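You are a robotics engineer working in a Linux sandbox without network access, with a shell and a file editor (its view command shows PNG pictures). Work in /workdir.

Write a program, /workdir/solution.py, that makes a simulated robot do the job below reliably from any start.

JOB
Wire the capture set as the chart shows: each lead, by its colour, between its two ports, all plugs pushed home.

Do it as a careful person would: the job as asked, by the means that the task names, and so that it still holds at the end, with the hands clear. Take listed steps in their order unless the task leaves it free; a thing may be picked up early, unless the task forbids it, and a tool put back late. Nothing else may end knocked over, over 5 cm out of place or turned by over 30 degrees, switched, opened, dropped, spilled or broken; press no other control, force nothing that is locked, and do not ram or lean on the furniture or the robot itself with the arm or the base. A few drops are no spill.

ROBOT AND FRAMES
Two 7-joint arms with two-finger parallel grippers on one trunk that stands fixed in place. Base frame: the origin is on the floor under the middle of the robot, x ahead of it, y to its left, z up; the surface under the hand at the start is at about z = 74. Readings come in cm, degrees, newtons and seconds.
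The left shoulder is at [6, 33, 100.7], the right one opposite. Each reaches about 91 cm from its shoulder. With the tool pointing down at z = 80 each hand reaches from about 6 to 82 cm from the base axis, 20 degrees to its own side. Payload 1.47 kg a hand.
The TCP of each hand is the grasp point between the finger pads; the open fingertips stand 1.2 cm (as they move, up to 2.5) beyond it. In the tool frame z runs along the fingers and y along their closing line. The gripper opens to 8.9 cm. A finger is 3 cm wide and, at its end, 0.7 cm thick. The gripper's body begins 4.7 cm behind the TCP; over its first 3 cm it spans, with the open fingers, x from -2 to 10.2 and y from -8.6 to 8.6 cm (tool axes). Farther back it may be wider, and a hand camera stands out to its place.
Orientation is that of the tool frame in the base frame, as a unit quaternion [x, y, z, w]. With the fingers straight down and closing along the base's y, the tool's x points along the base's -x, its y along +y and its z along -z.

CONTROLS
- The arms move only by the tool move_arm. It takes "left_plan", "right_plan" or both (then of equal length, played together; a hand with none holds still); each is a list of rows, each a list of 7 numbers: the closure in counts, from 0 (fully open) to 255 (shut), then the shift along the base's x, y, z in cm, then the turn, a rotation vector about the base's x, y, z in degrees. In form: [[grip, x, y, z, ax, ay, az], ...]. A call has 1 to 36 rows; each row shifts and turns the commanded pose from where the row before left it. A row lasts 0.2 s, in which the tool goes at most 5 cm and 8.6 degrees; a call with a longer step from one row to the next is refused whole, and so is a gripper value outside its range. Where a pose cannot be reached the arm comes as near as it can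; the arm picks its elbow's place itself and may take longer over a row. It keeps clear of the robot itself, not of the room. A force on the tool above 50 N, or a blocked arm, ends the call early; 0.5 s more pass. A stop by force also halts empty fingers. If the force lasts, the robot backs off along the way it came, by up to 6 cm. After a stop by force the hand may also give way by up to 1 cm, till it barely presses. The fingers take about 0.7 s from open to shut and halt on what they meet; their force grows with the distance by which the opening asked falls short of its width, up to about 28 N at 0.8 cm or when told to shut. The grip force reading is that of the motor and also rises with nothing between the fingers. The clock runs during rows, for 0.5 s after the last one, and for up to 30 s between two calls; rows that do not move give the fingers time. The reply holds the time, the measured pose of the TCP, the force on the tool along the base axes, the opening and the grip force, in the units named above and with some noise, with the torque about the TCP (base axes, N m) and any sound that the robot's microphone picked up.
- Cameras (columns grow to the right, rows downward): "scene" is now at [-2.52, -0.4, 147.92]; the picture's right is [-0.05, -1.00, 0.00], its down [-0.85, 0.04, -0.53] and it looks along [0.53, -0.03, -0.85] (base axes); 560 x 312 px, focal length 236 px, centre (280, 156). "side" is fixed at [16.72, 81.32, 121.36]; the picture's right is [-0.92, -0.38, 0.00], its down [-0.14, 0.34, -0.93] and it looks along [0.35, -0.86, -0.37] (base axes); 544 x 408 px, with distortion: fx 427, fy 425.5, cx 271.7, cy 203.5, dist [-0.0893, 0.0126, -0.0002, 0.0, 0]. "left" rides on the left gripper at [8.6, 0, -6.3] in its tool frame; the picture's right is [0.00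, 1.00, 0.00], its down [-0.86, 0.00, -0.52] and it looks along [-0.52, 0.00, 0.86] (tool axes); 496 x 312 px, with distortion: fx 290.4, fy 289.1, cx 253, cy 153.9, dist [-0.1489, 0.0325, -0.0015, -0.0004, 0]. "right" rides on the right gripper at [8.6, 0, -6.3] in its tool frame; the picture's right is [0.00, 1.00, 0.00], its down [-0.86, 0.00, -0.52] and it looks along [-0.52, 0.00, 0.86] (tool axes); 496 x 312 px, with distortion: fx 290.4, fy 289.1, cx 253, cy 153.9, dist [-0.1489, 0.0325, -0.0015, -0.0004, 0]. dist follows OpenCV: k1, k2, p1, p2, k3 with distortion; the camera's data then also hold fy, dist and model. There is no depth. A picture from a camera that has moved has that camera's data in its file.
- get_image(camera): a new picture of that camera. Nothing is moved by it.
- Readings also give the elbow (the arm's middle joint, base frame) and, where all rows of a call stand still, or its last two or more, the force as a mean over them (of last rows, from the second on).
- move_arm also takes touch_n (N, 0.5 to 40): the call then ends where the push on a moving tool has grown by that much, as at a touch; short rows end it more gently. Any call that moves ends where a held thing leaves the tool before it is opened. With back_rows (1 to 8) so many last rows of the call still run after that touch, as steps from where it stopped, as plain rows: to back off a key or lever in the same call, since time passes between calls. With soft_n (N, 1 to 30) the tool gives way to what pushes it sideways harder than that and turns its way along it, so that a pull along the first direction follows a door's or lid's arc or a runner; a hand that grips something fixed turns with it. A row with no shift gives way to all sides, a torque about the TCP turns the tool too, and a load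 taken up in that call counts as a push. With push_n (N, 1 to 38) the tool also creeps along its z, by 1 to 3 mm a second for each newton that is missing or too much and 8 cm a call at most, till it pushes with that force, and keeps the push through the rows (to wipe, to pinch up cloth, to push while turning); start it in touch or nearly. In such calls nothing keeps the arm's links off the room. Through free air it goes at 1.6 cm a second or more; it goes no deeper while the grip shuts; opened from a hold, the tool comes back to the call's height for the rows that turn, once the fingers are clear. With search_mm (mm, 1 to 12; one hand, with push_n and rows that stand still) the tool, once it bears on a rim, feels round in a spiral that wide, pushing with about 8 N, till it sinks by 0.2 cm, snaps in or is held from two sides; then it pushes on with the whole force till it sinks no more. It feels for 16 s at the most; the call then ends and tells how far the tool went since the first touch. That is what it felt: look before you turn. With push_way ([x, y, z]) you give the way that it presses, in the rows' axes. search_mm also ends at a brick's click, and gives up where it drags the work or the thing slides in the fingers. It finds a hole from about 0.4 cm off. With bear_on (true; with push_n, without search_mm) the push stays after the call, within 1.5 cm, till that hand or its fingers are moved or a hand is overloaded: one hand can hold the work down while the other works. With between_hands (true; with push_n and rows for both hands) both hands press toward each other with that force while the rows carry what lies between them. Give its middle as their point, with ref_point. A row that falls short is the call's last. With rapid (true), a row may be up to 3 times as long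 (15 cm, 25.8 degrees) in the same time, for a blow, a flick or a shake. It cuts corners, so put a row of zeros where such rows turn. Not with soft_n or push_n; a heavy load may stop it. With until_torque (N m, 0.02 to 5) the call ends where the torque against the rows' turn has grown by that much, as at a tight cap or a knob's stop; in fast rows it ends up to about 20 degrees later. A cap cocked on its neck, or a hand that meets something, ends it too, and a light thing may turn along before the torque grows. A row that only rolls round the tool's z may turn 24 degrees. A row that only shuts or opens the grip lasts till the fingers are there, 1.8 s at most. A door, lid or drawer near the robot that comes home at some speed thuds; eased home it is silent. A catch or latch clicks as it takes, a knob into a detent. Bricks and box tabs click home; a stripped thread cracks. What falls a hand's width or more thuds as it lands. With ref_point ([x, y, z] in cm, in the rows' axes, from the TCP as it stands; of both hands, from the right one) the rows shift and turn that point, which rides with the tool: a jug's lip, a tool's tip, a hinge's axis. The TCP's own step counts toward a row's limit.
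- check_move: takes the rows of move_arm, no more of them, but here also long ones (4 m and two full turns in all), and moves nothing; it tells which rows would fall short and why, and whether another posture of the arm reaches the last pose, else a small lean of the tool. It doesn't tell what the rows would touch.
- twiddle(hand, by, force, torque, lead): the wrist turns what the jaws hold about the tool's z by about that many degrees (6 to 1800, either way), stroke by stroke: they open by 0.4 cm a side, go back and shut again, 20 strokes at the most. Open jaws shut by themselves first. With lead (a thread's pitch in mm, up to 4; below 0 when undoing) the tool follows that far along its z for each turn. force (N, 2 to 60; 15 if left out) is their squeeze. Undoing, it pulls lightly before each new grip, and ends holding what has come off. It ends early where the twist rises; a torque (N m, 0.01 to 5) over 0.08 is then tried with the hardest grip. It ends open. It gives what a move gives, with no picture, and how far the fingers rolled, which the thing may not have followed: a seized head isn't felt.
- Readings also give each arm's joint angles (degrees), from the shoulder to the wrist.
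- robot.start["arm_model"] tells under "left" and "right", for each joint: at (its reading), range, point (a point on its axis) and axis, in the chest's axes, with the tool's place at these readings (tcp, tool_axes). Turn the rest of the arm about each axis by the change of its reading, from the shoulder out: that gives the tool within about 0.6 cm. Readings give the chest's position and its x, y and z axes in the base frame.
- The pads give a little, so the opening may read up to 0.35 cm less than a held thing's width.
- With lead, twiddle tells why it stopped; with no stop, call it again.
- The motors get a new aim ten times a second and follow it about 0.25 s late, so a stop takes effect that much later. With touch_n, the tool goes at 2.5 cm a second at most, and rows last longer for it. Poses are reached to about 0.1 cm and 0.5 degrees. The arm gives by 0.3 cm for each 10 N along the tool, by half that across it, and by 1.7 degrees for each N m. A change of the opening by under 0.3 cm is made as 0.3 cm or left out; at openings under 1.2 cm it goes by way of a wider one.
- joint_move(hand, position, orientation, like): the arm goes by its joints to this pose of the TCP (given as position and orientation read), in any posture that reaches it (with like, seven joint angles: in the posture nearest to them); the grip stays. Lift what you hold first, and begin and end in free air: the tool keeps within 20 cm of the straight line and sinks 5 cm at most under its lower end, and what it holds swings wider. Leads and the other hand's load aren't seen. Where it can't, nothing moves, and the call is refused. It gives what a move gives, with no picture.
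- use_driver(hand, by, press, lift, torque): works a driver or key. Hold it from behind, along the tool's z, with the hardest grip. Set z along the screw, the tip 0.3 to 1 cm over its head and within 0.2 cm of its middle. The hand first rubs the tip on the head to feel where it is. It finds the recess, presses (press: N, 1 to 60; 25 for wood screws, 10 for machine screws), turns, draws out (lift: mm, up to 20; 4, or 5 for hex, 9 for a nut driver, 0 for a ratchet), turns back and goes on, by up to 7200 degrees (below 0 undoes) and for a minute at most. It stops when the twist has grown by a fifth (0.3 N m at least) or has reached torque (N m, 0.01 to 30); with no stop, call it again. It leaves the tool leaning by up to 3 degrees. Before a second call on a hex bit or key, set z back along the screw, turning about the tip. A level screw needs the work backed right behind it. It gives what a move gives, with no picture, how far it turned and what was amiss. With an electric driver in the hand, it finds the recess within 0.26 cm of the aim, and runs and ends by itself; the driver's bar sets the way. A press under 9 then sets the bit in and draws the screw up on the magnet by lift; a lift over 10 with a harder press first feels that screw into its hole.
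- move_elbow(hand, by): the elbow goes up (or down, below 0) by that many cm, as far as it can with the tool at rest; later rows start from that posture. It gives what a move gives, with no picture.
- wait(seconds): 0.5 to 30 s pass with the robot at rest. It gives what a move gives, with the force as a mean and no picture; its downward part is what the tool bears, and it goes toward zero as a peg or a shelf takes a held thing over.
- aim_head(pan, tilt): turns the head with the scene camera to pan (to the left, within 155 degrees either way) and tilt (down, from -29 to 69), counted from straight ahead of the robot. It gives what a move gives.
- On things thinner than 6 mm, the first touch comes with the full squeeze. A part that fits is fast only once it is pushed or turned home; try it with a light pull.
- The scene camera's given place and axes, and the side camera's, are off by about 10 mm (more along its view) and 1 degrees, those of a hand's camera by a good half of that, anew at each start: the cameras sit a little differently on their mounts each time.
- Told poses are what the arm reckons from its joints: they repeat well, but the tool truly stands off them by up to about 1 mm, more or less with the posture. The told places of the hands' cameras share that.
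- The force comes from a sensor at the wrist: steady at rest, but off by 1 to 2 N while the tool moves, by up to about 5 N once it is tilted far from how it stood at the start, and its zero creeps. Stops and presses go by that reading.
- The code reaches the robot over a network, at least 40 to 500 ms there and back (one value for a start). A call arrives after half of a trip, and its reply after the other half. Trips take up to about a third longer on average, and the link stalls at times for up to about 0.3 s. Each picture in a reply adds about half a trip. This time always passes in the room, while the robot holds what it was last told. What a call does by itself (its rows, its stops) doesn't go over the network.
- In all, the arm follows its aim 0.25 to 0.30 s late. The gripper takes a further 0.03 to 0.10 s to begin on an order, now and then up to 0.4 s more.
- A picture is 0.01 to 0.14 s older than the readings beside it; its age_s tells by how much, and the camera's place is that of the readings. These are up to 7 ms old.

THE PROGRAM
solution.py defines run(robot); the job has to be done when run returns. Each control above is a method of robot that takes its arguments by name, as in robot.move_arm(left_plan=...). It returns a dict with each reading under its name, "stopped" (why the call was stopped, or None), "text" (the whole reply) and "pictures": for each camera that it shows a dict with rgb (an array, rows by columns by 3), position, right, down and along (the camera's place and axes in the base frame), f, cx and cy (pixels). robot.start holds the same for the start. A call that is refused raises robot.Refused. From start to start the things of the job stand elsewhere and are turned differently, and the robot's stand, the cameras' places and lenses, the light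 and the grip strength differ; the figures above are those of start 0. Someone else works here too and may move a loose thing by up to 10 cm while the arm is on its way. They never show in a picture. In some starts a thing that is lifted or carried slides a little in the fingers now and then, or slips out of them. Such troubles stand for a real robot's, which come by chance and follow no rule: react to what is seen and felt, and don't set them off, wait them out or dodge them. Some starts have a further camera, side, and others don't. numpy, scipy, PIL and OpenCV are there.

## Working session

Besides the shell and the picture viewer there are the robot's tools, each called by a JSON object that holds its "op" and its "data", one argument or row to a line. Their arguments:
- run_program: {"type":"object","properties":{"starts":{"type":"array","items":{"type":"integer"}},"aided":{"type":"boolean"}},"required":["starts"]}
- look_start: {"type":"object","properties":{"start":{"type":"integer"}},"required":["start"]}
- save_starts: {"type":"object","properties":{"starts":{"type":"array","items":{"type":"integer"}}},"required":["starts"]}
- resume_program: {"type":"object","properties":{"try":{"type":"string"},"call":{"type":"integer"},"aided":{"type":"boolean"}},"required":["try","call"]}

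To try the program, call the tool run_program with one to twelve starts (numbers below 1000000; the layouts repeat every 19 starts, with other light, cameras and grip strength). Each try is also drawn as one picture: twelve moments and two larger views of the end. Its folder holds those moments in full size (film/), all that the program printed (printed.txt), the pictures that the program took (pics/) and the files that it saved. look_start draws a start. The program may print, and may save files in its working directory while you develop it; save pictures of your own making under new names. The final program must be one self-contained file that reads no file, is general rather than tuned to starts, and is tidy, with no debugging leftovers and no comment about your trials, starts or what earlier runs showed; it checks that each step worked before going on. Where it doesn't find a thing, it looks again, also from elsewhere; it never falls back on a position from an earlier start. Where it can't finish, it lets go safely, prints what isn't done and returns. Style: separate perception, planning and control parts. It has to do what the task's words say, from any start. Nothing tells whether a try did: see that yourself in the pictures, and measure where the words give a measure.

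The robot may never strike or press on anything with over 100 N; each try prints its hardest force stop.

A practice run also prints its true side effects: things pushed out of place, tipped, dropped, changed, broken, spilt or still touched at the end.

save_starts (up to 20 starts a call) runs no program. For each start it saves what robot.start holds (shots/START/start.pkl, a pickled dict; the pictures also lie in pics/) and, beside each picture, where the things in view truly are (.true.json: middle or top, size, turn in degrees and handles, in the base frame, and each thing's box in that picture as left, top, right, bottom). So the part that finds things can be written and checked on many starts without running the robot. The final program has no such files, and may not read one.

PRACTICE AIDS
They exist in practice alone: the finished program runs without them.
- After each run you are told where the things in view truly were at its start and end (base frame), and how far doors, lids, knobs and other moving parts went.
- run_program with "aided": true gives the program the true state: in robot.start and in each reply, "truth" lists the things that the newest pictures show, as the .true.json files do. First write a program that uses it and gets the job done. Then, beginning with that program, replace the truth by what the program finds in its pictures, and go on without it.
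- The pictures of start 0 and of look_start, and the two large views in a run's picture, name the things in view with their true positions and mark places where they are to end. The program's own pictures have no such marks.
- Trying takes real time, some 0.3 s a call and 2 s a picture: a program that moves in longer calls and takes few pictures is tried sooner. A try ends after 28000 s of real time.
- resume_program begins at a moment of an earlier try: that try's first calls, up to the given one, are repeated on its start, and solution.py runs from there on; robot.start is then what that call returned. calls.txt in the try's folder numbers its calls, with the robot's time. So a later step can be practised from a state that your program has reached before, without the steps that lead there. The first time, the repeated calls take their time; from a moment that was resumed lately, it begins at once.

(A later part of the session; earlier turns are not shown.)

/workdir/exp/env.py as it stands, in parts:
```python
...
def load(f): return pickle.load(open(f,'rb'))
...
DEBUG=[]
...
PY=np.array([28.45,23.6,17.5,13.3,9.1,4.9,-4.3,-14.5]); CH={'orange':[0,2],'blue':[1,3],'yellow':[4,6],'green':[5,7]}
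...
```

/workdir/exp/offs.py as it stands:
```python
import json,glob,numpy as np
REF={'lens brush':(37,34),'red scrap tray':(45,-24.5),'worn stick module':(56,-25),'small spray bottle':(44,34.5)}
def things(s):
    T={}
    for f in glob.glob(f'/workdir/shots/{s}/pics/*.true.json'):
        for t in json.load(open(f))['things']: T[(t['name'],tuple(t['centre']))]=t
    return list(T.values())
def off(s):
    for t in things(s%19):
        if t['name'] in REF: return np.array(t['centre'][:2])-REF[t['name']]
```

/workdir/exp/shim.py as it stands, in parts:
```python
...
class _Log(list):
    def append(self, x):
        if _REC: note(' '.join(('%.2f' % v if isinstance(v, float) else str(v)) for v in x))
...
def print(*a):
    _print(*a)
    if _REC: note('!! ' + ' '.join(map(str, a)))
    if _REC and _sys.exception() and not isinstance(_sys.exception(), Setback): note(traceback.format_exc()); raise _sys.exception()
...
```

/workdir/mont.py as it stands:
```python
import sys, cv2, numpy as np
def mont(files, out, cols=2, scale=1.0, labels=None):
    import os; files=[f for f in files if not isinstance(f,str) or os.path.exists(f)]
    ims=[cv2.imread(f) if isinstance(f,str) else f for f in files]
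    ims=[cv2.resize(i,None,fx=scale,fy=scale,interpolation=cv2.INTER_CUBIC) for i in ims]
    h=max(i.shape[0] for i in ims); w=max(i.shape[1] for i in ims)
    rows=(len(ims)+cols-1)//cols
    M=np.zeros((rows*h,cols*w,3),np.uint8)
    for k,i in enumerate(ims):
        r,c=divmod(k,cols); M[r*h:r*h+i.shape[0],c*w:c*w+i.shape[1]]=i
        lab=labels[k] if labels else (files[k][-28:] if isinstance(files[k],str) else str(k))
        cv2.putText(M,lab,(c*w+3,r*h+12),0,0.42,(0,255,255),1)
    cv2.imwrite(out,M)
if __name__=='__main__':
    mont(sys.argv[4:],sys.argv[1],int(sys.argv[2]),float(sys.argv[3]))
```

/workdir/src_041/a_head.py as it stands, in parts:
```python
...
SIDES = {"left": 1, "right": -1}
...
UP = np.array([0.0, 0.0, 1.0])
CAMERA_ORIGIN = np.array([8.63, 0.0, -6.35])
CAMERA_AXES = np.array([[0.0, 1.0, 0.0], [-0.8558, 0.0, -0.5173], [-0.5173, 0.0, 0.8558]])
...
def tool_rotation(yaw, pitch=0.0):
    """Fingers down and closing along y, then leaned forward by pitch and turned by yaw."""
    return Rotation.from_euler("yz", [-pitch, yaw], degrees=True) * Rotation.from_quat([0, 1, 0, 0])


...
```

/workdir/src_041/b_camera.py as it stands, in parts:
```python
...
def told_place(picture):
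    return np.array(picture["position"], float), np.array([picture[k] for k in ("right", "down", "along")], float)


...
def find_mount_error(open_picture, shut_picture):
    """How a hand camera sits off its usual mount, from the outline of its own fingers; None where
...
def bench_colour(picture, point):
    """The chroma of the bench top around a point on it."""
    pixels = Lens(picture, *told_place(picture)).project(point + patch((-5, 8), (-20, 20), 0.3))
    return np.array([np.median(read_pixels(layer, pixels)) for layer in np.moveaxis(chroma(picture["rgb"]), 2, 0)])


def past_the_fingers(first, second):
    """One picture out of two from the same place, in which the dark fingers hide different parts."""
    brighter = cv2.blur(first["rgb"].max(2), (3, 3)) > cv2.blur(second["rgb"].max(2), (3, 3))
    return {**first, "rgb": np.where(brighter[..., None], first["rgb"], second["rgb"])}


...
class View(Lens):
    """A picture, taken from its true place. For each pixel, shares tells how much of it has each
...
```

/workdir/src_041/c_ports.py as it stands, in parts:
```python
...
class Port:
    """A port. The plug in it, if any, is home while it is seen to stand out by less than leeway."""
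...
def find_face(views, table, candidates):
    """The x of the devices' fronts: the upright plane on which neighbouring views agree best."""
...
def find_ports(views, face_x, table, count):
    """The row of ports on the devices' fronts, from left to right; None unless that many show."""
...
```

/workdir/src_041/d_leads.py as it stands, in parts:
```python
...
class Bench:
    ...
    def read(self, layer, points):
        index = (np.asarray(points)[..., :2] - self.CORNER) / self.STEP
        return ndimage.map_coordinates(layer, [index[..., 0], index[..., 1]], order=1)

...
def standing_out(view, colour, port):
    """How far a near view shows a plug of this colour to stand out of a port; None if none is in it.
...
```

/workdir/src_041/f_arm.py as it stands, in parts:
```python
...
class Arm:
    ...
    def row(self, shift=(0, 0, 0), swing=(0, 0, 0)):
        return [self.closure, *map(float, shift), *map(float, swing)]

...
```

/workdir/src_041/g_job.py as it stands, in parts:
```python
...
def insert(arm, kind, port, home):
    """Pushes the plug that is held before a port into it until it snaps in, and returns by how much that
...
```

View /workdir/runs/041_start2083/film.png

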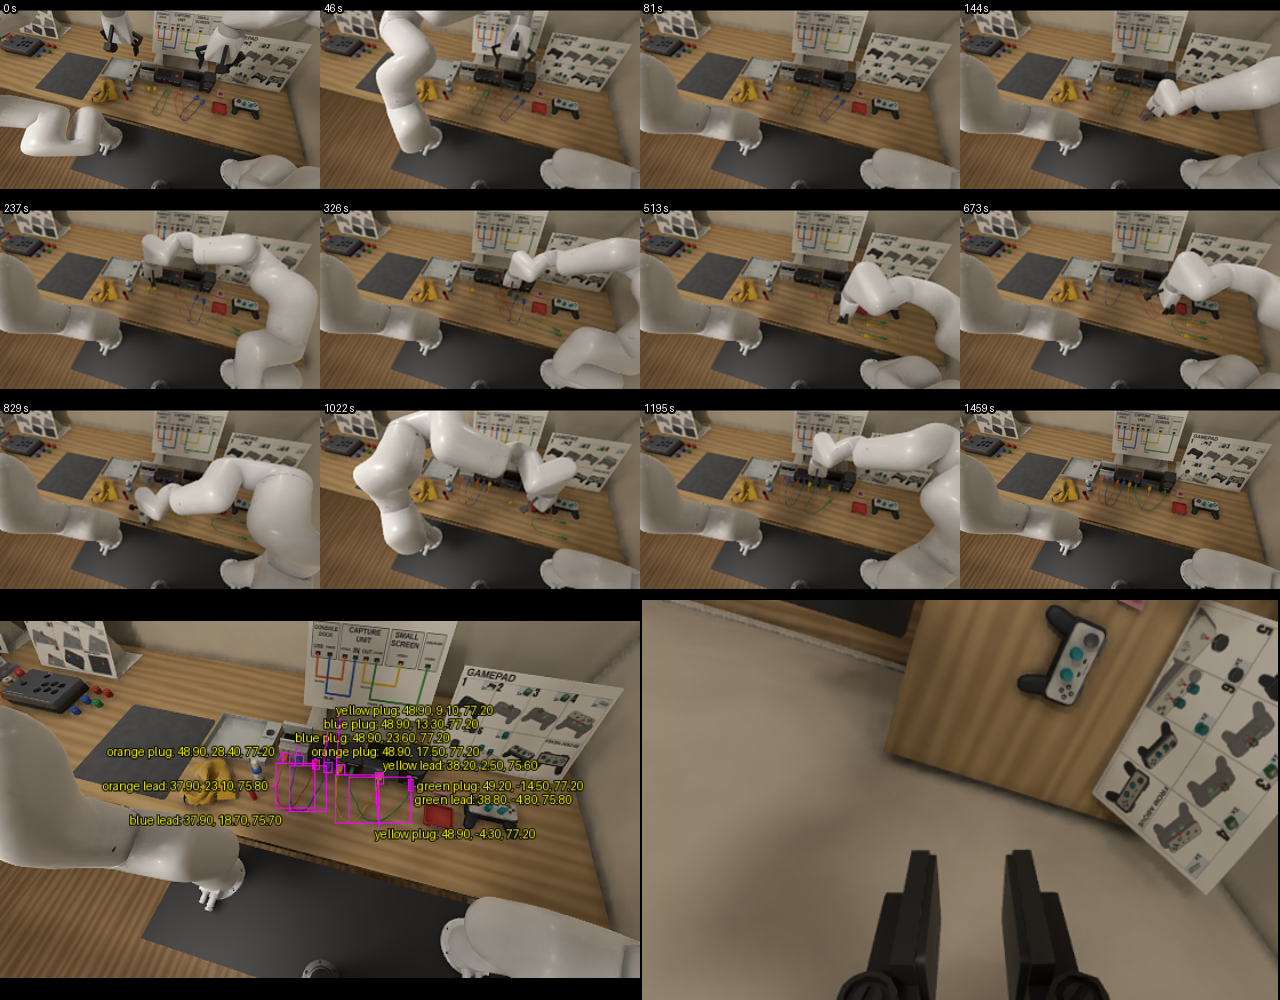

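```bash
cd /workdir && ls runs/041_start2083/pics/*.png | xargs -n1 basename | tr '\n' ' '; echo; cat runs/041_start2083/pics/005_right.json; grep -c get_image runs/041_start2083/calls.txt; cat > /tmp/o1.py <<'E'
exec(open('/workdir/exp/env.py').read())
import json
np.set_printoptions(precision=2,suppress=True,linewidth=200)
run=sys.argv[1]
def pic(f):
    d=json.load(open(f[:-4]+'.json')); d['rgb']=cv2.imread(f)[...,::-1].copy(); return d
fs=[f for f in sorted(glob.glob(f'/workdir/runs/{run}/pics/*.png')) if '/000_' not in f]
for f in fs[:24]:
    d=pic(f); print(f[-13:],np.array(d['position']),np.array(d['along']))
E
python3 /tmp/o1.py 041_start2083
```

```text
000_left.png 000_right.png 000_scene.png 000_side.png 005_right.png 008_right.png 011_right.png 013_right.png 026_right.png 030_left.png 032_left.png 037_left.png 042_left.png 047_left.png 052_left.png 057_left.png 062_right.png 065_right.png 067_right.png 070_right.png 072_right.png 074_right.png 080_right.png 086_right.png 091_right.png 109_right.png 112_right.png 115_right.png 120_right.png 139_right.png 141_right.png 146_right.png 148_right.png 173_right.png 186_right.png 199_right.png 212_right.png 217_right.png 231_right.png 233_right.png 237_right.png 239_right.png 243_right.png 263_right.png 265_right.png 269_right.png 288_right.png 290_right.png 294_right.png 310_right.png 312_right.png 316_right.png 318_right.png 339_right.png 344_right.png 346_right.png 350_right.png 352_right.png 372_right.png 376_right.png 378_right.png 382_right.png 399_right.png 401_right.png 404_right.png 420_right.png 422_right.png 425_right.png 442_right.png 444_right.png 447_right.png 463_right.png 465_right.png 470_left.png 473_left.png 493_left.png 497_left.png 499_left.png 504_left.png 506_left.png 525_left.png 529_left.png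 531_left.png 536_left.png 538_left.png 557_left.png 561_left.png 563_left.png 568_left.png 570_left.png 589_left.png 593_left.png 595_left.png 600_right.png 616_right.png 618_right.png 622_right.png 624_right.png 668_right.png 680_right.png 693_right.png 706_right.png 711_right.png 724_right.png 726_right.png 730_right.png 732_right.png 774_right.png 778_right.png 780_right.png 784_right.png 786_right.png 806_right.png 812_left.png 817_left.png 822_left.png 825_left.png 827_left.png 832_left.png 837_left.png 842_left.png 
{"position": [33.56, -0.12, 118.39], "right": [0.0047, 1.0, -0.0033], "down": [0.9884, -0.0052, -0.152], "along": [-0.152, -0.0026, -0.9883], "f": 290.4, "cx": 253.0, "cy": 153.9, "fy": 289.1, "dist": [-0.1489, 0.0325, -0.0015, -0.0004, 0], "model": "radial", "age_s": 0.027}117
005_right.png [ 33.56  -0.12 118.39] [-0.15 -0.   -0.99]
008_right.png [ 33.4    0.06 118.43] [-0.15 -0.   -0.99]
011_right.png [ 40.01   0.05 119.97] [ 0.05 -0.   -1.  ]
013_right.png [ 40.01   0.06 119.96] [ 0.05 -0.   -1.  ]
026_right.png [ 27.45   7.02 100.9 ] [ 1.   -0.   -0.01]
/030_left.png [ 33.47   0.05 118.31] [-0.15  0.   -0.99]
/032_left.png [ 33.38  -0.07 118.22] [-0.15  0.   -0.99]
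/037_left.png [31.76 30.98 89.71] [ 0.89  0.   -0.45]
/042_left.png [31.66 18.92 89.67] [ 0.89  0.01 -0.45]
/047_left.png [31.73  6.92 89.77] [ 0.89  0.   -0.45]
/052_left.png [31.69 -5.15 89.67] [ 0.89  0.   -0.45]
/057_left.png [ 31.7  -17.04  89.73] [ 0.89 -0.   -0.45]
062_right.png [ 31.31 -26.37 115.79] [ 0.05 -0.   -1.  ]
065_right.png [ 31.31 -26.37 115.82] [ 0.05 -0.   -1.  ]
067_right.png [ 31.32  20.42 115.82] [ 0.05  0.   -1.  ]
070_right.png [ 31.34  20.4  115.82] [ 0.05  0.   -1.  ]
072_right.png [ 31.21   9.79 115.8 ] [ 0.05 -0.   -1.  ]
074_right.png [ 31.24   9.75 115.79] [ 0.05 -0.   -1.  ]
080_right.png [30.87 -3.47 99.16] [ 0.  0. -1.]
086_right.png [28.64 14.39 99.16] [ 0. -0. -1.]
091_right.png [24.61 -4.97 90.64] [ 0.45 -0.26 -0.86]
109_right.png [ 31.2  -12.5  115.77] [ 0.05 -0.   -1.  ]
112_right.png [ 31.2  -12.5  115.77] [ 0.05 -0.   -1.  ]
115_right.png [30.04 -7.94 99.06] [ 0.  0. -1.]
```

```bash
cd /workdir && cat > /tmp/o2.py <<'E'
exec(open('/workdir/exp/env.py').read())
import json
np.set_printoptions(precision=2,suppress=True,linewidth=200)
run=sys.argv[1]; s=int(run.split('start')[1]); ox,oy=off(s)[:2]
def pic(f):
    d=json.load(open(f[:-4]+'.json')); d['rgb']=cv2.imread(f)[...,::-1].copy(); return d
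fs=[f for f in sorted(glob.glob(f'/workdir/runs/{run}/pics/*.png')) if '/000_' not in f]
cal={}
for side in SIDES:
    own=[f for f in fs if side in f.split('/')[-1]]
    if not own: continue
    a,b=pic(own[0]),pic(own[1])
    err=find_mount_error(a,b)
    pose=np.array([36,0,108.]),tool_rotation(0,-40)
    print(side,err,'told',CAMERA_AXES@(pose[1].inv().apply(told_place(a)[0]-pose[0])-CAMERA_ORIGIN))
    cal[side]=err,bench_colour(past_the_fingers(a,b),pose[0]-UP*34)
views=[]
for f in fs:
    d=pic(f); side=f.split('_')[-1][:-4]
    if abs(d['along'][0]-0.89)<0.02 and abs(d['position'][2]-89.7)<0.6 and len(views)<5: views.append(View(d,*cal[side]))
face=find_face(views,73.92,55+ox+np.arange(-3,2,.25)); row=find_ports(views,face,73.92,8)
print('face',face-ox,[ (p.place-[ox,oy,0]).round(2).tolist() for p in row])
for f in fs:
    d=pic(f); side=f.split('_')[-1][:-4]; P=np.array(d['position'])
    if abs(d['along'][0]-0.59)<0.03 and abs(d['along'][1])<0.05 and P[2]>91.5:
        k=np.abs(PY+oy-P[1]).argmin()
        if abs(PY[k]+oy-P[1])>0.6: continue
        c=[c for c in CH if k in CH[c]][0]
        v=View(d,*cal[side]); DEBUG.clear(); standing_out(v,c,row[k]); a=DEBUG[-1][1:]
        standing_out(v,c,Port(np.array([55+ox,PY[k]+oy,77.2]),False))
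        print(f[-13:],P,c,k,'seen',np.array(a),'against the true port',np.array(DEBUG[-1][1:]))
E
python3 /tmp/o2.py 041_start2083
```

```text
left [ 0.57  0.42 -0.25 -0.23  0.08 -0.22] told [0.05 0.01 0.1 ]
right [-0.04 -0.03  0.5  -0.26 -0.38  0.37] told [-0.12  0.09  0.01]
face 55.17 [[55.17, 28.45, 77.26], [55.17, 23.65, 77.26], [55.17, 17.55, 77.26], [55.17, 13.35, 77.26], [55.17, 9.15, 77.26], [55.17, 4.95, 77.26], [55.17, -4.25, 77.26], [55.17, -14.45, 77.26]]
173_right.png [37.65 -4.2  92.9 ] yellow 6 seen [ 0.54  0.03 -0.63  0.02] against the true port [ 0.33 -0.02 -0.65  0.02]
186_right.png [37.69 -4.15 92.99] yellow 6 seen [ 0.5   0.04 -0.47  0.01] against the true port [ 0.29 -0.01 -0.48  0.01]
199_right.png [37.69 -4.09 92.91] yellow 6 seen [ 0.49  0.01 -0.62  0.01] against the true port [ 0.28 -0.04 -0.68  0.01]
212_right.png [37.7  -4.23 92.94] yellow 6 seen [ 0.46  0.02 -0.63  0.01] against the true port [ 0.25 -0.03 -0.62  0.02]
217_right.png [37.76 -4.22 92.92] yellow 6 seen [ 0.44  0.03 -0.24  0.01] against the true port [ 0.23 -0.02 -0.31  0.01]
339_right.png [37.64 23.63 92.94] blue 1 seen [0.44 0.07 0.01 0.01] against the true port [0.23 0.02 0.01 0.01]
372_right.png [37.57 13.32 92.93] blue 3 seen [0.43 0.03 0.32 0.01] against the true port [ 0.21 -0.03  0.32  0.01]
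/493_left.png [37.61 28.4  92.94] orange 0 seen [ 0.21 -0.03  0.07  0.02] against the true port [ 0.   -0.03  0.07  0.02]
/525_left.png [37.69 17.53 92.99] orange 2 seen [ 0.17 -0.01 -0.02  0.03] against the true port [-0.04 -0.06 -0.04  0.03]
/557_left.png [37.75  9.12 92.88] yellow 4 seen [ 0.1  -0.02 -0.18  0.04] against the true port [-0.11 -0.07 -0.18  0.04]
/589_left.png [37.9  -4.28 92.92] yellow 6 seen [ 0.07  0.03 -0.65  0.03] against the true port [-0.14 -0.02 -0.76  0.03]
668_right.png [37.77  5.   92.84] green 5 seen [0.45 0.03 0.47 0.01] against the true port [ 0.23 -0.02  0.49  0.01]
680_right.png [37.75  4.95 92.91] green 5 seen [ 0.46  0.02 -0.17  0.  ] against the true port [ 0.25 -0.03 -0.17  0.01]
693_right.png [37.83  4.92 92.82] green 5 seen [0.4  0.04 0.17 0.01] against the true port [ 0.18 -0.01  0.17  0.01]
706_right.png [37.71  4.95 92.86] green 5 seen [0.43 0.03 0.46 0.01] against the true port [ 0.22 -0.02  0.45  0.01]
711_right.png [37.83  4.98 92.92] green 5 seen [0.42 0.05 0.63 0.  ] against the true port [ 0.2  -0.01  0.64  0.01]
774_right.png [37.74  5.06 92.9 ] green 5 seen [0.43 0.04 0.16 0.01] against the true port [ 0.22 -0.01  0.16  0.01]
806_right.png [ 37.63 -14.43  92.85] green 7 seen [0.44 0.03 0.62 0.  ] against the true port [ 0.22 -0.03  0.61  0.  ]
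/812_left.png [37.55 28.41 92.97] orange 0 seen [ 0.17 -0.01 -0.11  0.01] against the true port [-0.04 -0.   -0.1   0.01]
/817_left.png [37.58 23.73 92.84] blue 1 seen [ 0.09 -0.03  0.78  0.01] against the true port [-0.12 -0.08  0.79  0.01]
/822_left.png [37.58 17.58 92.96] orange 2 seen [ 0.1  -0.03 -0.21  0.03] against the true port [-0.12 -0.08 -0.21  0.03]
/825_left.png [37.6  13.3  92.87] blue 3 seen [ 0.13 -0.01  0.08  0.02] against the true port [-0.09 -0.06  0.06  0.02]
/827_left.png [37.66  9.14 92.93] yellow 4 seen [ 0.12 -0.01 -0.09  0.04] against the true port [-0.1  -0.06 -0.09  0.04]
/832_left.png [37.63  4.96 92.96] green 5 seen [ 0.26  0.01 -0.06  0.03] against the true port [ 0.04 -0.04 -0.05  0.03]
/837_left.png [37.64 -4.33 92.91] yellow 6 seen [ 0.11  0.01 -0.33  0.06] against the true port [-0.11 -0.04 -0.35  0.06]
/842_left.png [ 37.54 -14.44  92.98] green 7 seen [0.07 0.   0.26 0.  ] against the true port [-0.14 -0.05  0.25  0.  ]
```

```bash
cd /workdir && cat > /tmp/s2.py <<'E'
exec(open('/workdir/exp/env.py').read())
import re
same=[];other=[];none=[];first=[];later=[]
for f in sorted(glob.glob('/workdir/runs/0[34]*/notes.txt')):
    run=f.split('/')[-2]
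    if run[:3] not in('032','034','039','040'): continue
    s=int(run.split('start')[1]); ox,oy=off(s)[:2]
    st,calls=load(f[:-9]+'record.pkl'); seats={'left':{},'right':{}}; corr=0; ins=False
    for l in open(f):
        if '== INSPECT' in l: ins=True
        elif '==' in l: ins=False; unpl='UNPLUG' in l
        m=re.search(r'face (\S+)',l)
        if m: face=float(m.group(1))
        m=re.search(r'felt \[.*\] \[\s*(\S+)',l)
        if m: corr=float(m.group(1))
        m=re.search(r'seat (\S+) (\S+) (\S+) (\S+)',l)
        if m and not unpl:
            out,aside,yaw,amiss=map(float,m.groups())
            if amiss>.35 or abs(out)>.9: continue
            n=int(l.split()[0]); name,k,r=calls[n-1]; side=k['camera']
            port=np.abs(PY+oy-r[side+'_position'][1]).argmin(); front=face+corr-out-np.clip(.1*(abs(yaw)-1.2),0,.15); S=seats[side]
            ref=S.get(port,np.median(list(S.values()) or [face+corr]))
            (( same if port in S else other if S else none) if ins else later if S else first).append((ref-front,run,n))
            if not ins: S[port]=front
for nm,a in (('first',first),('later',later),('same',same),('other',other),('none',none)):
    v=np.array([x[0] for x in a]); print(nm,len(v),np.percentile(v,[0,5,25,50,75,90,95,99,100]).round(2),'>0.13:',(v>.13).sum(),'>0.15',(v>.15).sum())
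print([(round(a,2),b,c) for a,b,c in same+other if a>.13])
E
python3 /tmp/s2.py; cat runs/041_start2089/printed.txt; cat > /tmp/o3.py <<'E'
import sys,glob,cv2,json; sys.path.insert(0,'/workdir')
from mont import mont
import numpy as np
run,cols,scale,a,b=sys.argv[1],int(sys.argv[2]),float(sys.argv[3]),int(sys.argv[4]),int(sys.argv[5])
fs=[f for f in sorted(glob.glob(f'/workdir/runs/{run}/pics/*.png')) if '/000_' not in f]
ims=[];labs=[];last=None
for f in fs:
    n=int(f.split('/')[-1].split('_')[0])
    if not a<=n<=b: continue
    P=np.array(json.load(open(f[:-4]+'.json'))['position']); im=cv2.imread(f)[::-1,::-1]
    if last is not None and np.linalg.norm(P-last)<.4:
        o=ims[-1]; ims[-1]=np.ascontiguousarray(np.where((cv2.blur(im.max(2),(3,3))>cv2.blur(o.max(2),(3,3)))[...,None],im,o))
    elif len(sys.argv)>6 and P[2]<110: continue
    else: ims.append(np.ascontiguousarray(im)); labs.append(f.split('/')[-1][:-4])
    last=P
mont(ims,'/workdir/v/a.png',cols,scale,labs)
E
python3 /tmp/o3.py 041_start2089 5 0.65 60 900 high
```

```text
Setback: the yellow plug is not where it was seen.
Setback: the yellow plug is not where it was seen.
Setback: the yellow plug is not where it was seen.
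Done: all plugs were seen home in their ports.Traceback (most recent call last):
  File "/tmp/s2.py", line 21, in <module>
    port=np.abs(PY+oy-r[side+'_position'][1]).argmin(); front=face+corr-out-np.clip(.1*(abs(yaw)-1.2),0,.15); S=seats[side]
                      ~^^^^^^^^^^^^^^^^^^
KeyError: 'right_position'
```

View /workdir/v/a.png

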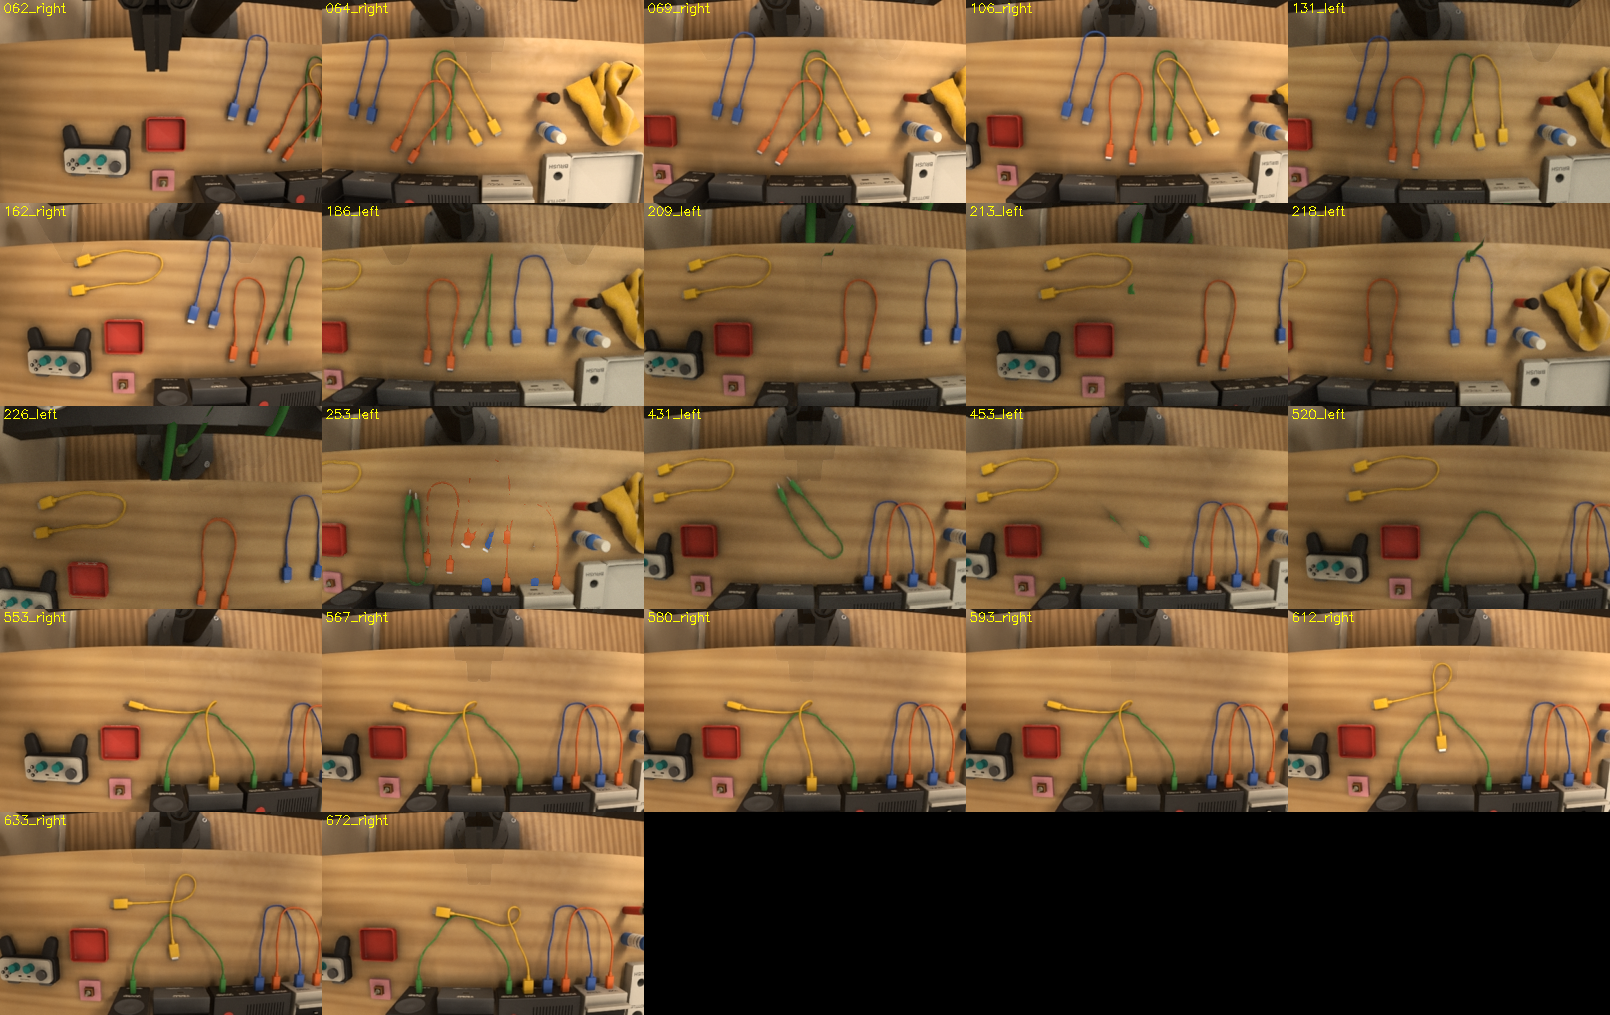

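```bash
cd /workdir && ls runs/041_start2089/pics/*.png | xargs -n1 basename | tr '\n' ' ' | cut -c1-900; cat > /tmp/o4.py <<'E'
import sys,glob,cv2,json; sys.path.insert(0,'/workdir')
from mont import mont
import numpy as np
run,cols,scale,a,b=sys.argv[1],int(sys.argv[2]),float(sys.argv[3]),int(sys.argv[4]),int(sys.argv[5])
fs=[f for f in sorted(glob.glob(f'/workdir/runs/{run}/pics/*.png')) if a<=int(f.split('/')[-1].split('_')[0])<=b]
labs=[f.split('/')[-1][:-4]+' '+str(np.round(json.load(open(f[:-4]+'.json'))['position']).astype(int).tolist()) for f in fs]
mont([np.ascontiguousarray(cv2.imread(f)[::-1,::-1]) for f in fs],'/workdir/v/a.png',cols,scale,labs)
E
python3 /tmp/o4.py 041_start2089 4 0.8 185 258; sed -n 170,245p runs/041_start2089/calls.txt | tr '\n' ';'
```

```text
000_left.png 000_right.png 000_scene.png 000_side.png 005_right.png 007_right.png 010_right.png 012_right.png 024_right.png 027_left.png 030_left.png 035_left.png 039_left.png 044_left.png 049_left.png 054_left.png 059_right.png 062_right.png 064_right.png 066_right.png 069_right.png 071_right.png 076_right.png 078_right.png 081_right.png 087_right.png 106_right.png 108_right.png 113_left.png 131_left.png 134_left.png 137_left.png 143_right.png 162_right.png 164_right.png 169_left.png 186_left.png 188_left.png 191_left.png 209_left.png 211_left.png 213_left.png 215_left.png 218_left.png 220_left.png 222_left.png 224_left.png 226_left.png 228_left.png 230_left.png 232_left.png 237_left.png 253_left.png 255_left.png 259_left.png 264_left.png 266_left.png 286_left.png 291_left.png 293_left.png 297_left.png 299_left.png 319_left.png 323_left.png 325_left.png 329_left.png 345_left.png 347_lef
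170 355.0 s move_arm;171 356.2 s move_arm;172 357.2 s move_arm;173 358.8 s move_arm;174 361.8 s joint_move;175 363.2 s move_arm;176 363.5 s get_image;177 365.1 s move_arm;178 365.1 s get_image;179 367.3 s joint_move;180 367.4 s get_image;181 369.0 s move_arm;182 369.1 s get_image;183 371.9 s joint_move;184 372.0 s get_image;185 373.6 s move_arm;186 373.7 s get_image;187 376.4 s joint_move;188 376.5 s get_image;189 378.1 s move_arm;190 378.2 s get_image;191 380.2 s joint_move;192 380.2 s get_image;193 381.9 s move_arm;194 381.9 s get_image;195 388.7 s joint_move;196 388.8 s get_image;197 390.4 s move_arm;198 390.4 s get_image;199 398.0 s move_arm;200 404.0 s joint_move;201 405.4 s move_arm;202 405.5 s get_image;203 407.8 s move_arm;204 410.6 s move_arm;205 413.9 s move_arm;206 414.7 s move_arm;207 415.9 s move_arm;208 419.5 s move_arm;209 421.7 s move_arm;210 427.1 s move_arm;211 430.2 s move_arm;212 431.4 s move_arm;213 432.4 s move_arm;214 434.0 s move_arm;215 436.3 s joint_move;216 437.7 s move_arm;217 437.7 s get_image;218 439.3 s move_arm;219 439.4 s get_image;220 442.2 s joint_move;221 443.4 s move_arm;222 443.5 s get_image;223 451.6 s move_arm;224 452.6 s move_arm;225 457.7 s joint_move;226 459.1 s move_arm;227 459.2 s get_image;228 461.0 s move_arm;229 461.0 s get_image;230 464.8 s move_arm;231 466.9 s move_arm;232 468.1 s move_arm;233 469.7 s move_arm;234 471.9 s move_arm;235 473.7 s move_arm;236 475.1 s move_arm;237 476.4 s move_arm;238 477.6 s move_arm;239 478.8 s move_arm;240 480.0 s move_arm;241 481.2 s move_arm;242 482.4 s move_arm;243 483.6 s move_arm;244 484.8 s move_arm;245 486.0 s move_arm;
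```

View /workdir/v/a.png

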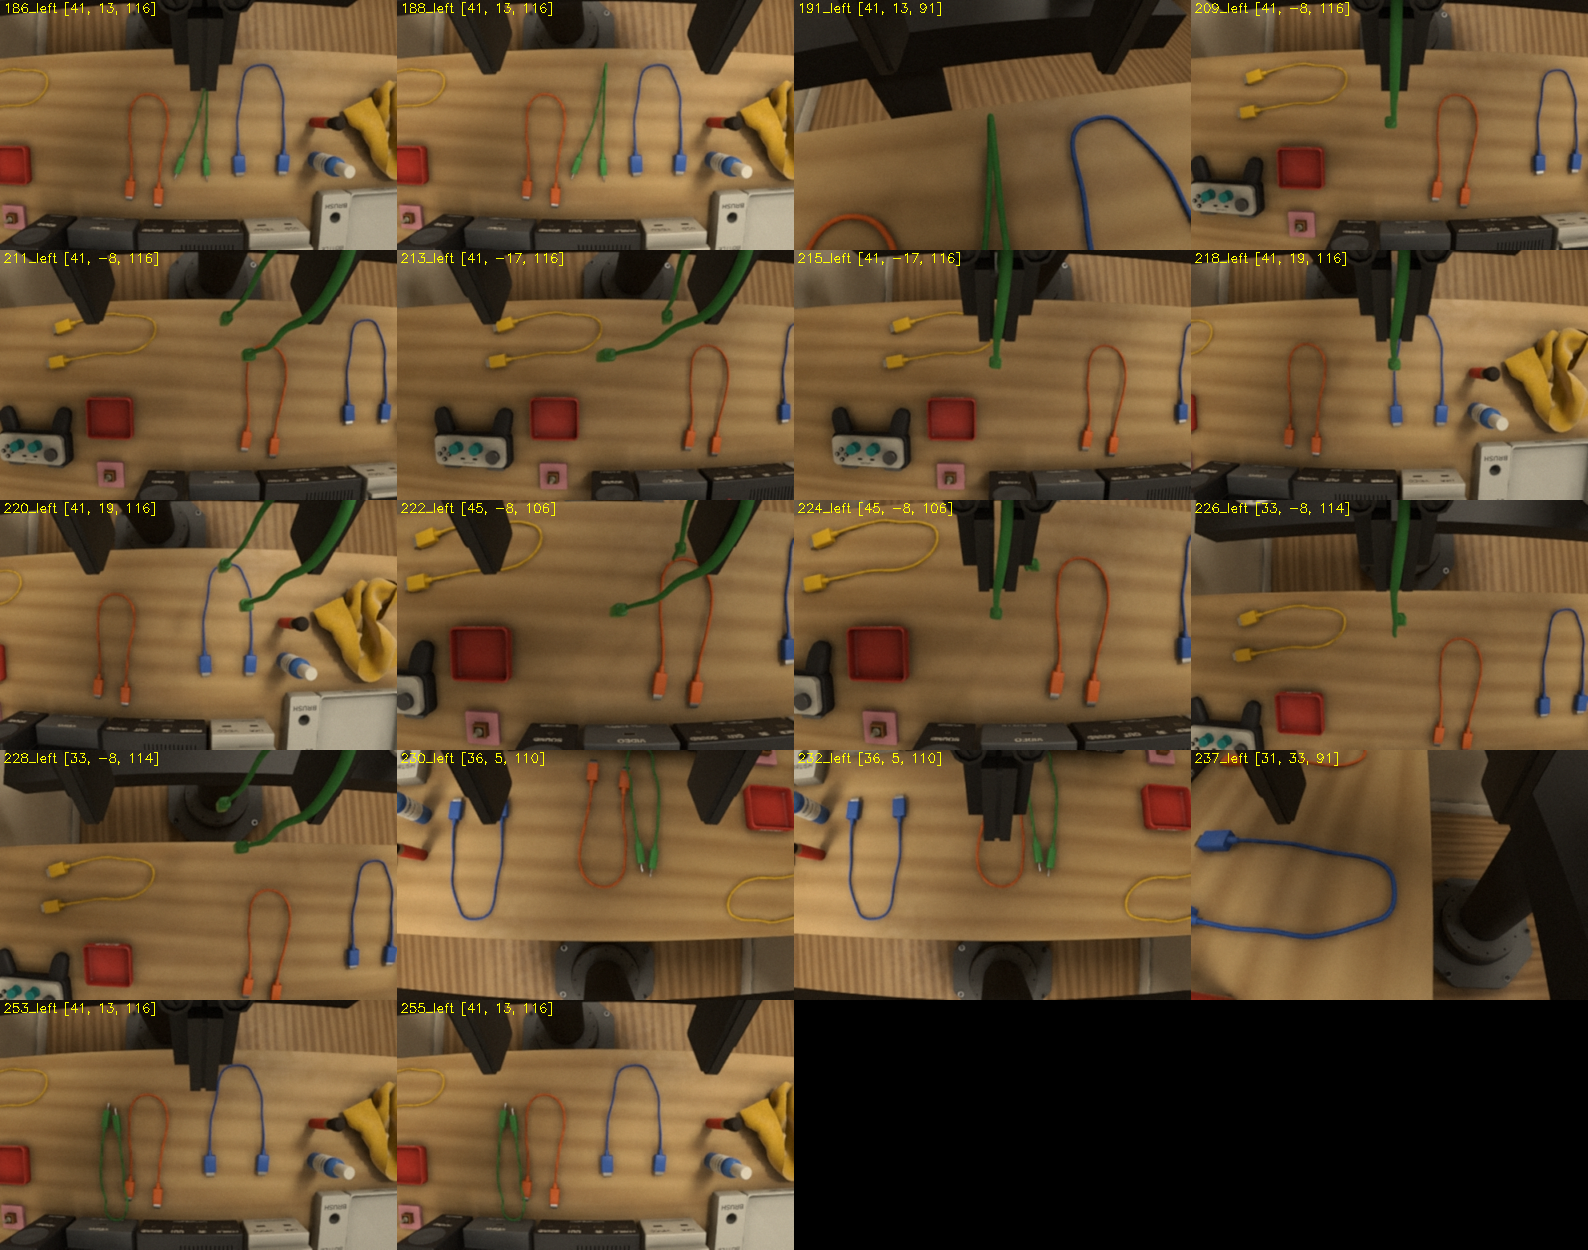

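```bash
cd /workdir && python3 - <<'E'
s=open('/tmp/s2.py').read()
s=s.replace("r[side+'_position'][1]","[c[2] for c in calls[:n] if not isinstance(c[2],str) and side+'_position' in c[2]][-1][side+'_position'][1]")
open('/tmp/s2.py','w').write(s)
E
python3 /tmp/s2.py; cat exp/shim.py; grep -n "leeway\|snapped\|set_filled\|standing_out" src/*.py
```

```text
first 91 [-0.23 -0.07  0.02  0.07  0.12  0.2   0.23  0.27  0.28] >0.13: 21 >0.15 12
later 293 [-0.21 -0.11 -0.05 -0.01  0.02  0.08  0.11  0.16  0.21] >0.13: 10 >0.15 6
same 262 [-0.22 -0.07 -0.02  0.    0.02  0.04  0.06  0.1   0.23] >0.13: 1 >0.15 1
other 159 [-0.13 -0.07 -0.03 -0.    0.04  0.12  0.15  0.22  0.31] >0.13: 14 >0.15 9


# ---------------------------------------------------------------- development shim
import sys as _sys, pickle, traceback, time as _time
np.set_printoptions(precision=2, suppress=True, linewidth=200)
MOST_STEPS = 40
MOST_SETBACKS_IN_A_ROW = 6
class _Log(list):
    def append(self, x):
        if _REC: note(' '.join(('%.2f' % v if isinstance(v, float) else str(v)) for v in x))
    def extend(self, xs):
        for x in xs: self.append(x)
_REC = None
DEBUG = _Log()
def _show(l):
    c, a = l
    return c[0].upper() if a == WIRED else (c[0] + '@%d,%d,%d' % (*a.point[:2].round(), a.yaw) if isinstance(a, Site) else c[0] + '~%d,%d' % (a.turn, a.shift[0]))
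def note(text):
    _REC.notes.append('%4d %6.1f %s' % (len(_REC.calls), _REC.clock, text)); open('notes.txt', 'a').write(_REC.notes[-1] + '\n')
class Recorder:
    def __init__(s, robot):
        s.robot = robot; s.start = robot.start; s.Refused = robot.Refused; s.calls = []; s.notes = []; s.clock = 0; s.truth = None; s.npic = 0
    def __getattr__(s, name):
        def call(**kw):
            try: r = getattr(s.robot, name)(**kw)
            except s.Refused as e:
                s.calls.append((name, kw, str(e))); note('REFUSED %s %s' % (name, e)); raise
            s.calls.append((name, kw, r)); s.clock = r.get('clock', s.clock)
            if r.get('stopped') and not ({'touch_n', 'push_n'} & set(kw)): note('STOP %s' % r['stopped'])
            if r.get('heard') and 'push_n' not in kw: note('HEARD %s' % r['heard'])
            if name == 'get_image':
                s.truth = r.get('truth'); cv2.imwrite('p%04d.jpg' % len(s.calls), r['pictures'][kw['camera']]['rgb'][..., ::-1])
            return r
        return call
def _truth(colour):
    return [(np.round(np.array(t['centre']) - heading(t['yaw'] + 90) * KINDS[colour].tip / 2, 2).tolist(), wrap(t['yaw'] + 90), t['tilt']) for t in _REC.truth or [] if t['name'] == colour + ' plug']
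def _wrap(cls, name, before=None, after=None):
    f = getattr(cls, name)
    def g(self, *a, **k):
        if before: before(self, *a)
        r = f(self, *a, **k)
        if after: after(self, r, *a)
        return r
    setattr(cls, name, g)
def _wrapf(name, before=None, after=None):
    f = globals()[name]
    def g(*a, **k):
        if before: before(*a)
        r = f(*a, **k)
        if after: after(r, *a)
        return r
    globals()[name] = g
_wrap(Scene, 'get_bearings', after=lambda j, r: note('face %.2f table %.2f z %.2f y %s' % (j.face, j.bench.height, j.row[0].place[2], np.array([p.place[1] for p in j.row]))))
_wrapf('move_lead', before=lambda j, l, m, w: note('== MOVE %s' % _show((l.colour, m))))
_wrapf('unplug', before=lambda j, c, p: note('== UNPLUG %s %.1f' % (c, p.place[1])))
_wrapf('plug_in', before=lambda j, l, p, port: note('== PLUG %s %s %s -> %.1f' % (l.colour, p.centre[:2], p.yaw, port.place[1])))
_wrapf('inspect', before=lambda j: note('== INSPECT'))
_wrapf('standing_out', after=lambda r, v, c, p: note('truth %s' % _truth(c)) if _REC.truth else None)
_wrap(Scene, 'survey', after=lambda j, r, *a: note('survey ' + ' '.join('%s:%s' % (c[0], [np.r_[p.centre[:2], p.yaw].round().astype(int).tolist() for p in l.plugs]) for c, l in j.leads.items())))
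_print = print
def print(*a):
    _print(*a)
    if _REC: note('!! ' + ' '.join(map(str, a)))
    if _REC and _sys.exception() and not isinstance(_sys.exception(), Setback): note(traceback.format_exc()); raise _sys.exception()
_run = run
def run(robot):
    global _REC
    _REC = Recorder(robot)
    try: _run(_REC)
    except Exception:
        note(traceback.format_exc()); _print(traceback.format_exc()[-600:])
    finally:
        pickle.dump((robot.start, _REC.calls), open('record.pkl', 'wb')); _print('end', _REC.clock, len(_REC.calls))
src/c_ports.py:8:    """A port. The plug in it, if any, is home while it is seen to stand out by less than leeway."""
src/c_ports.py:12:    snapped: bool = False
src/c_ports.py:13:    leeway: float = -np.inf
src/c_ports.py:15:    def set_filled(self, filled, snapped=False):
src/c_ports.py:16:        self.filled, self.snapped, self.leeway = filled, snapped, -np.inf
src/d_leads.py:386:def standing_out(view, colour, port):
src/g_job.py:90:            port.place, port.leeway = port.place + shift, port.leeway + shift[0]
src/g_job.py:111:                    port.set_filled(False)
src/g_job.py:228:    out = standing_out(arm.view(), colour, port)
src/g_job.py:236:    port.set_filled(False)
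src/g_job.py:241:    Right after a push, a plug is home if it has snapped in and is seen close to the port's face."""
src/g_job.py:244:        out = standing_out(arm.view(), colour, port)
src/g_job.py:246:            port.set_filled(False)
src/g_job.py:248:        if (pushed or pushes) and (port.snapped and out < 0.35 or pushes > 1 and out < 0.2):
src/g_job.py:249:            port.leeway = max(out + 0.1, 0.2)
src/g_job.py:250:        if out < port.leeway:
src/g_job.py:256:            port.snapped |= arm.heard_snap
src/g_job.py:333:    port.set_filled(True, snapped=True)Traceback (most recent call last):
  File "/tmp/s2.py", line 26, in <module>
    v=np.array([x[0] for x in a]); print(nm,len(v),np.percentile(v,[0,5,25,50,75,90,95,99,100]).round(2),'>0.13:',(v>.13).sum(),'>0.15',(v>.15).sum())
                                                   ~~~~~~~~~~~~~^^^^^^^^^^^^^^^^^^^^^^^^^^^^^^^
    return _quantile_unchecked(
        a, q, axis, out, overwrite_input, method, keepdims, weights)
    return _ureduce(a,
                    func=_quantile_ureduce_func,
    ...<5 lines>...
                    overwrite_input=overwrite_input,
                    method=method)
    r = func(a, **kwargs)
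    result = _quantile(arr,
                       quantiles=q,
    ...<2 lines>...
                       out=out,
                       weights=wgt)
    slices_having_nans = np.isnan(arr[-1, ...])
                                  ~~~^^^^^^^^^
IndexError: index -1 is out of bounds for axis 0 with size 0
```

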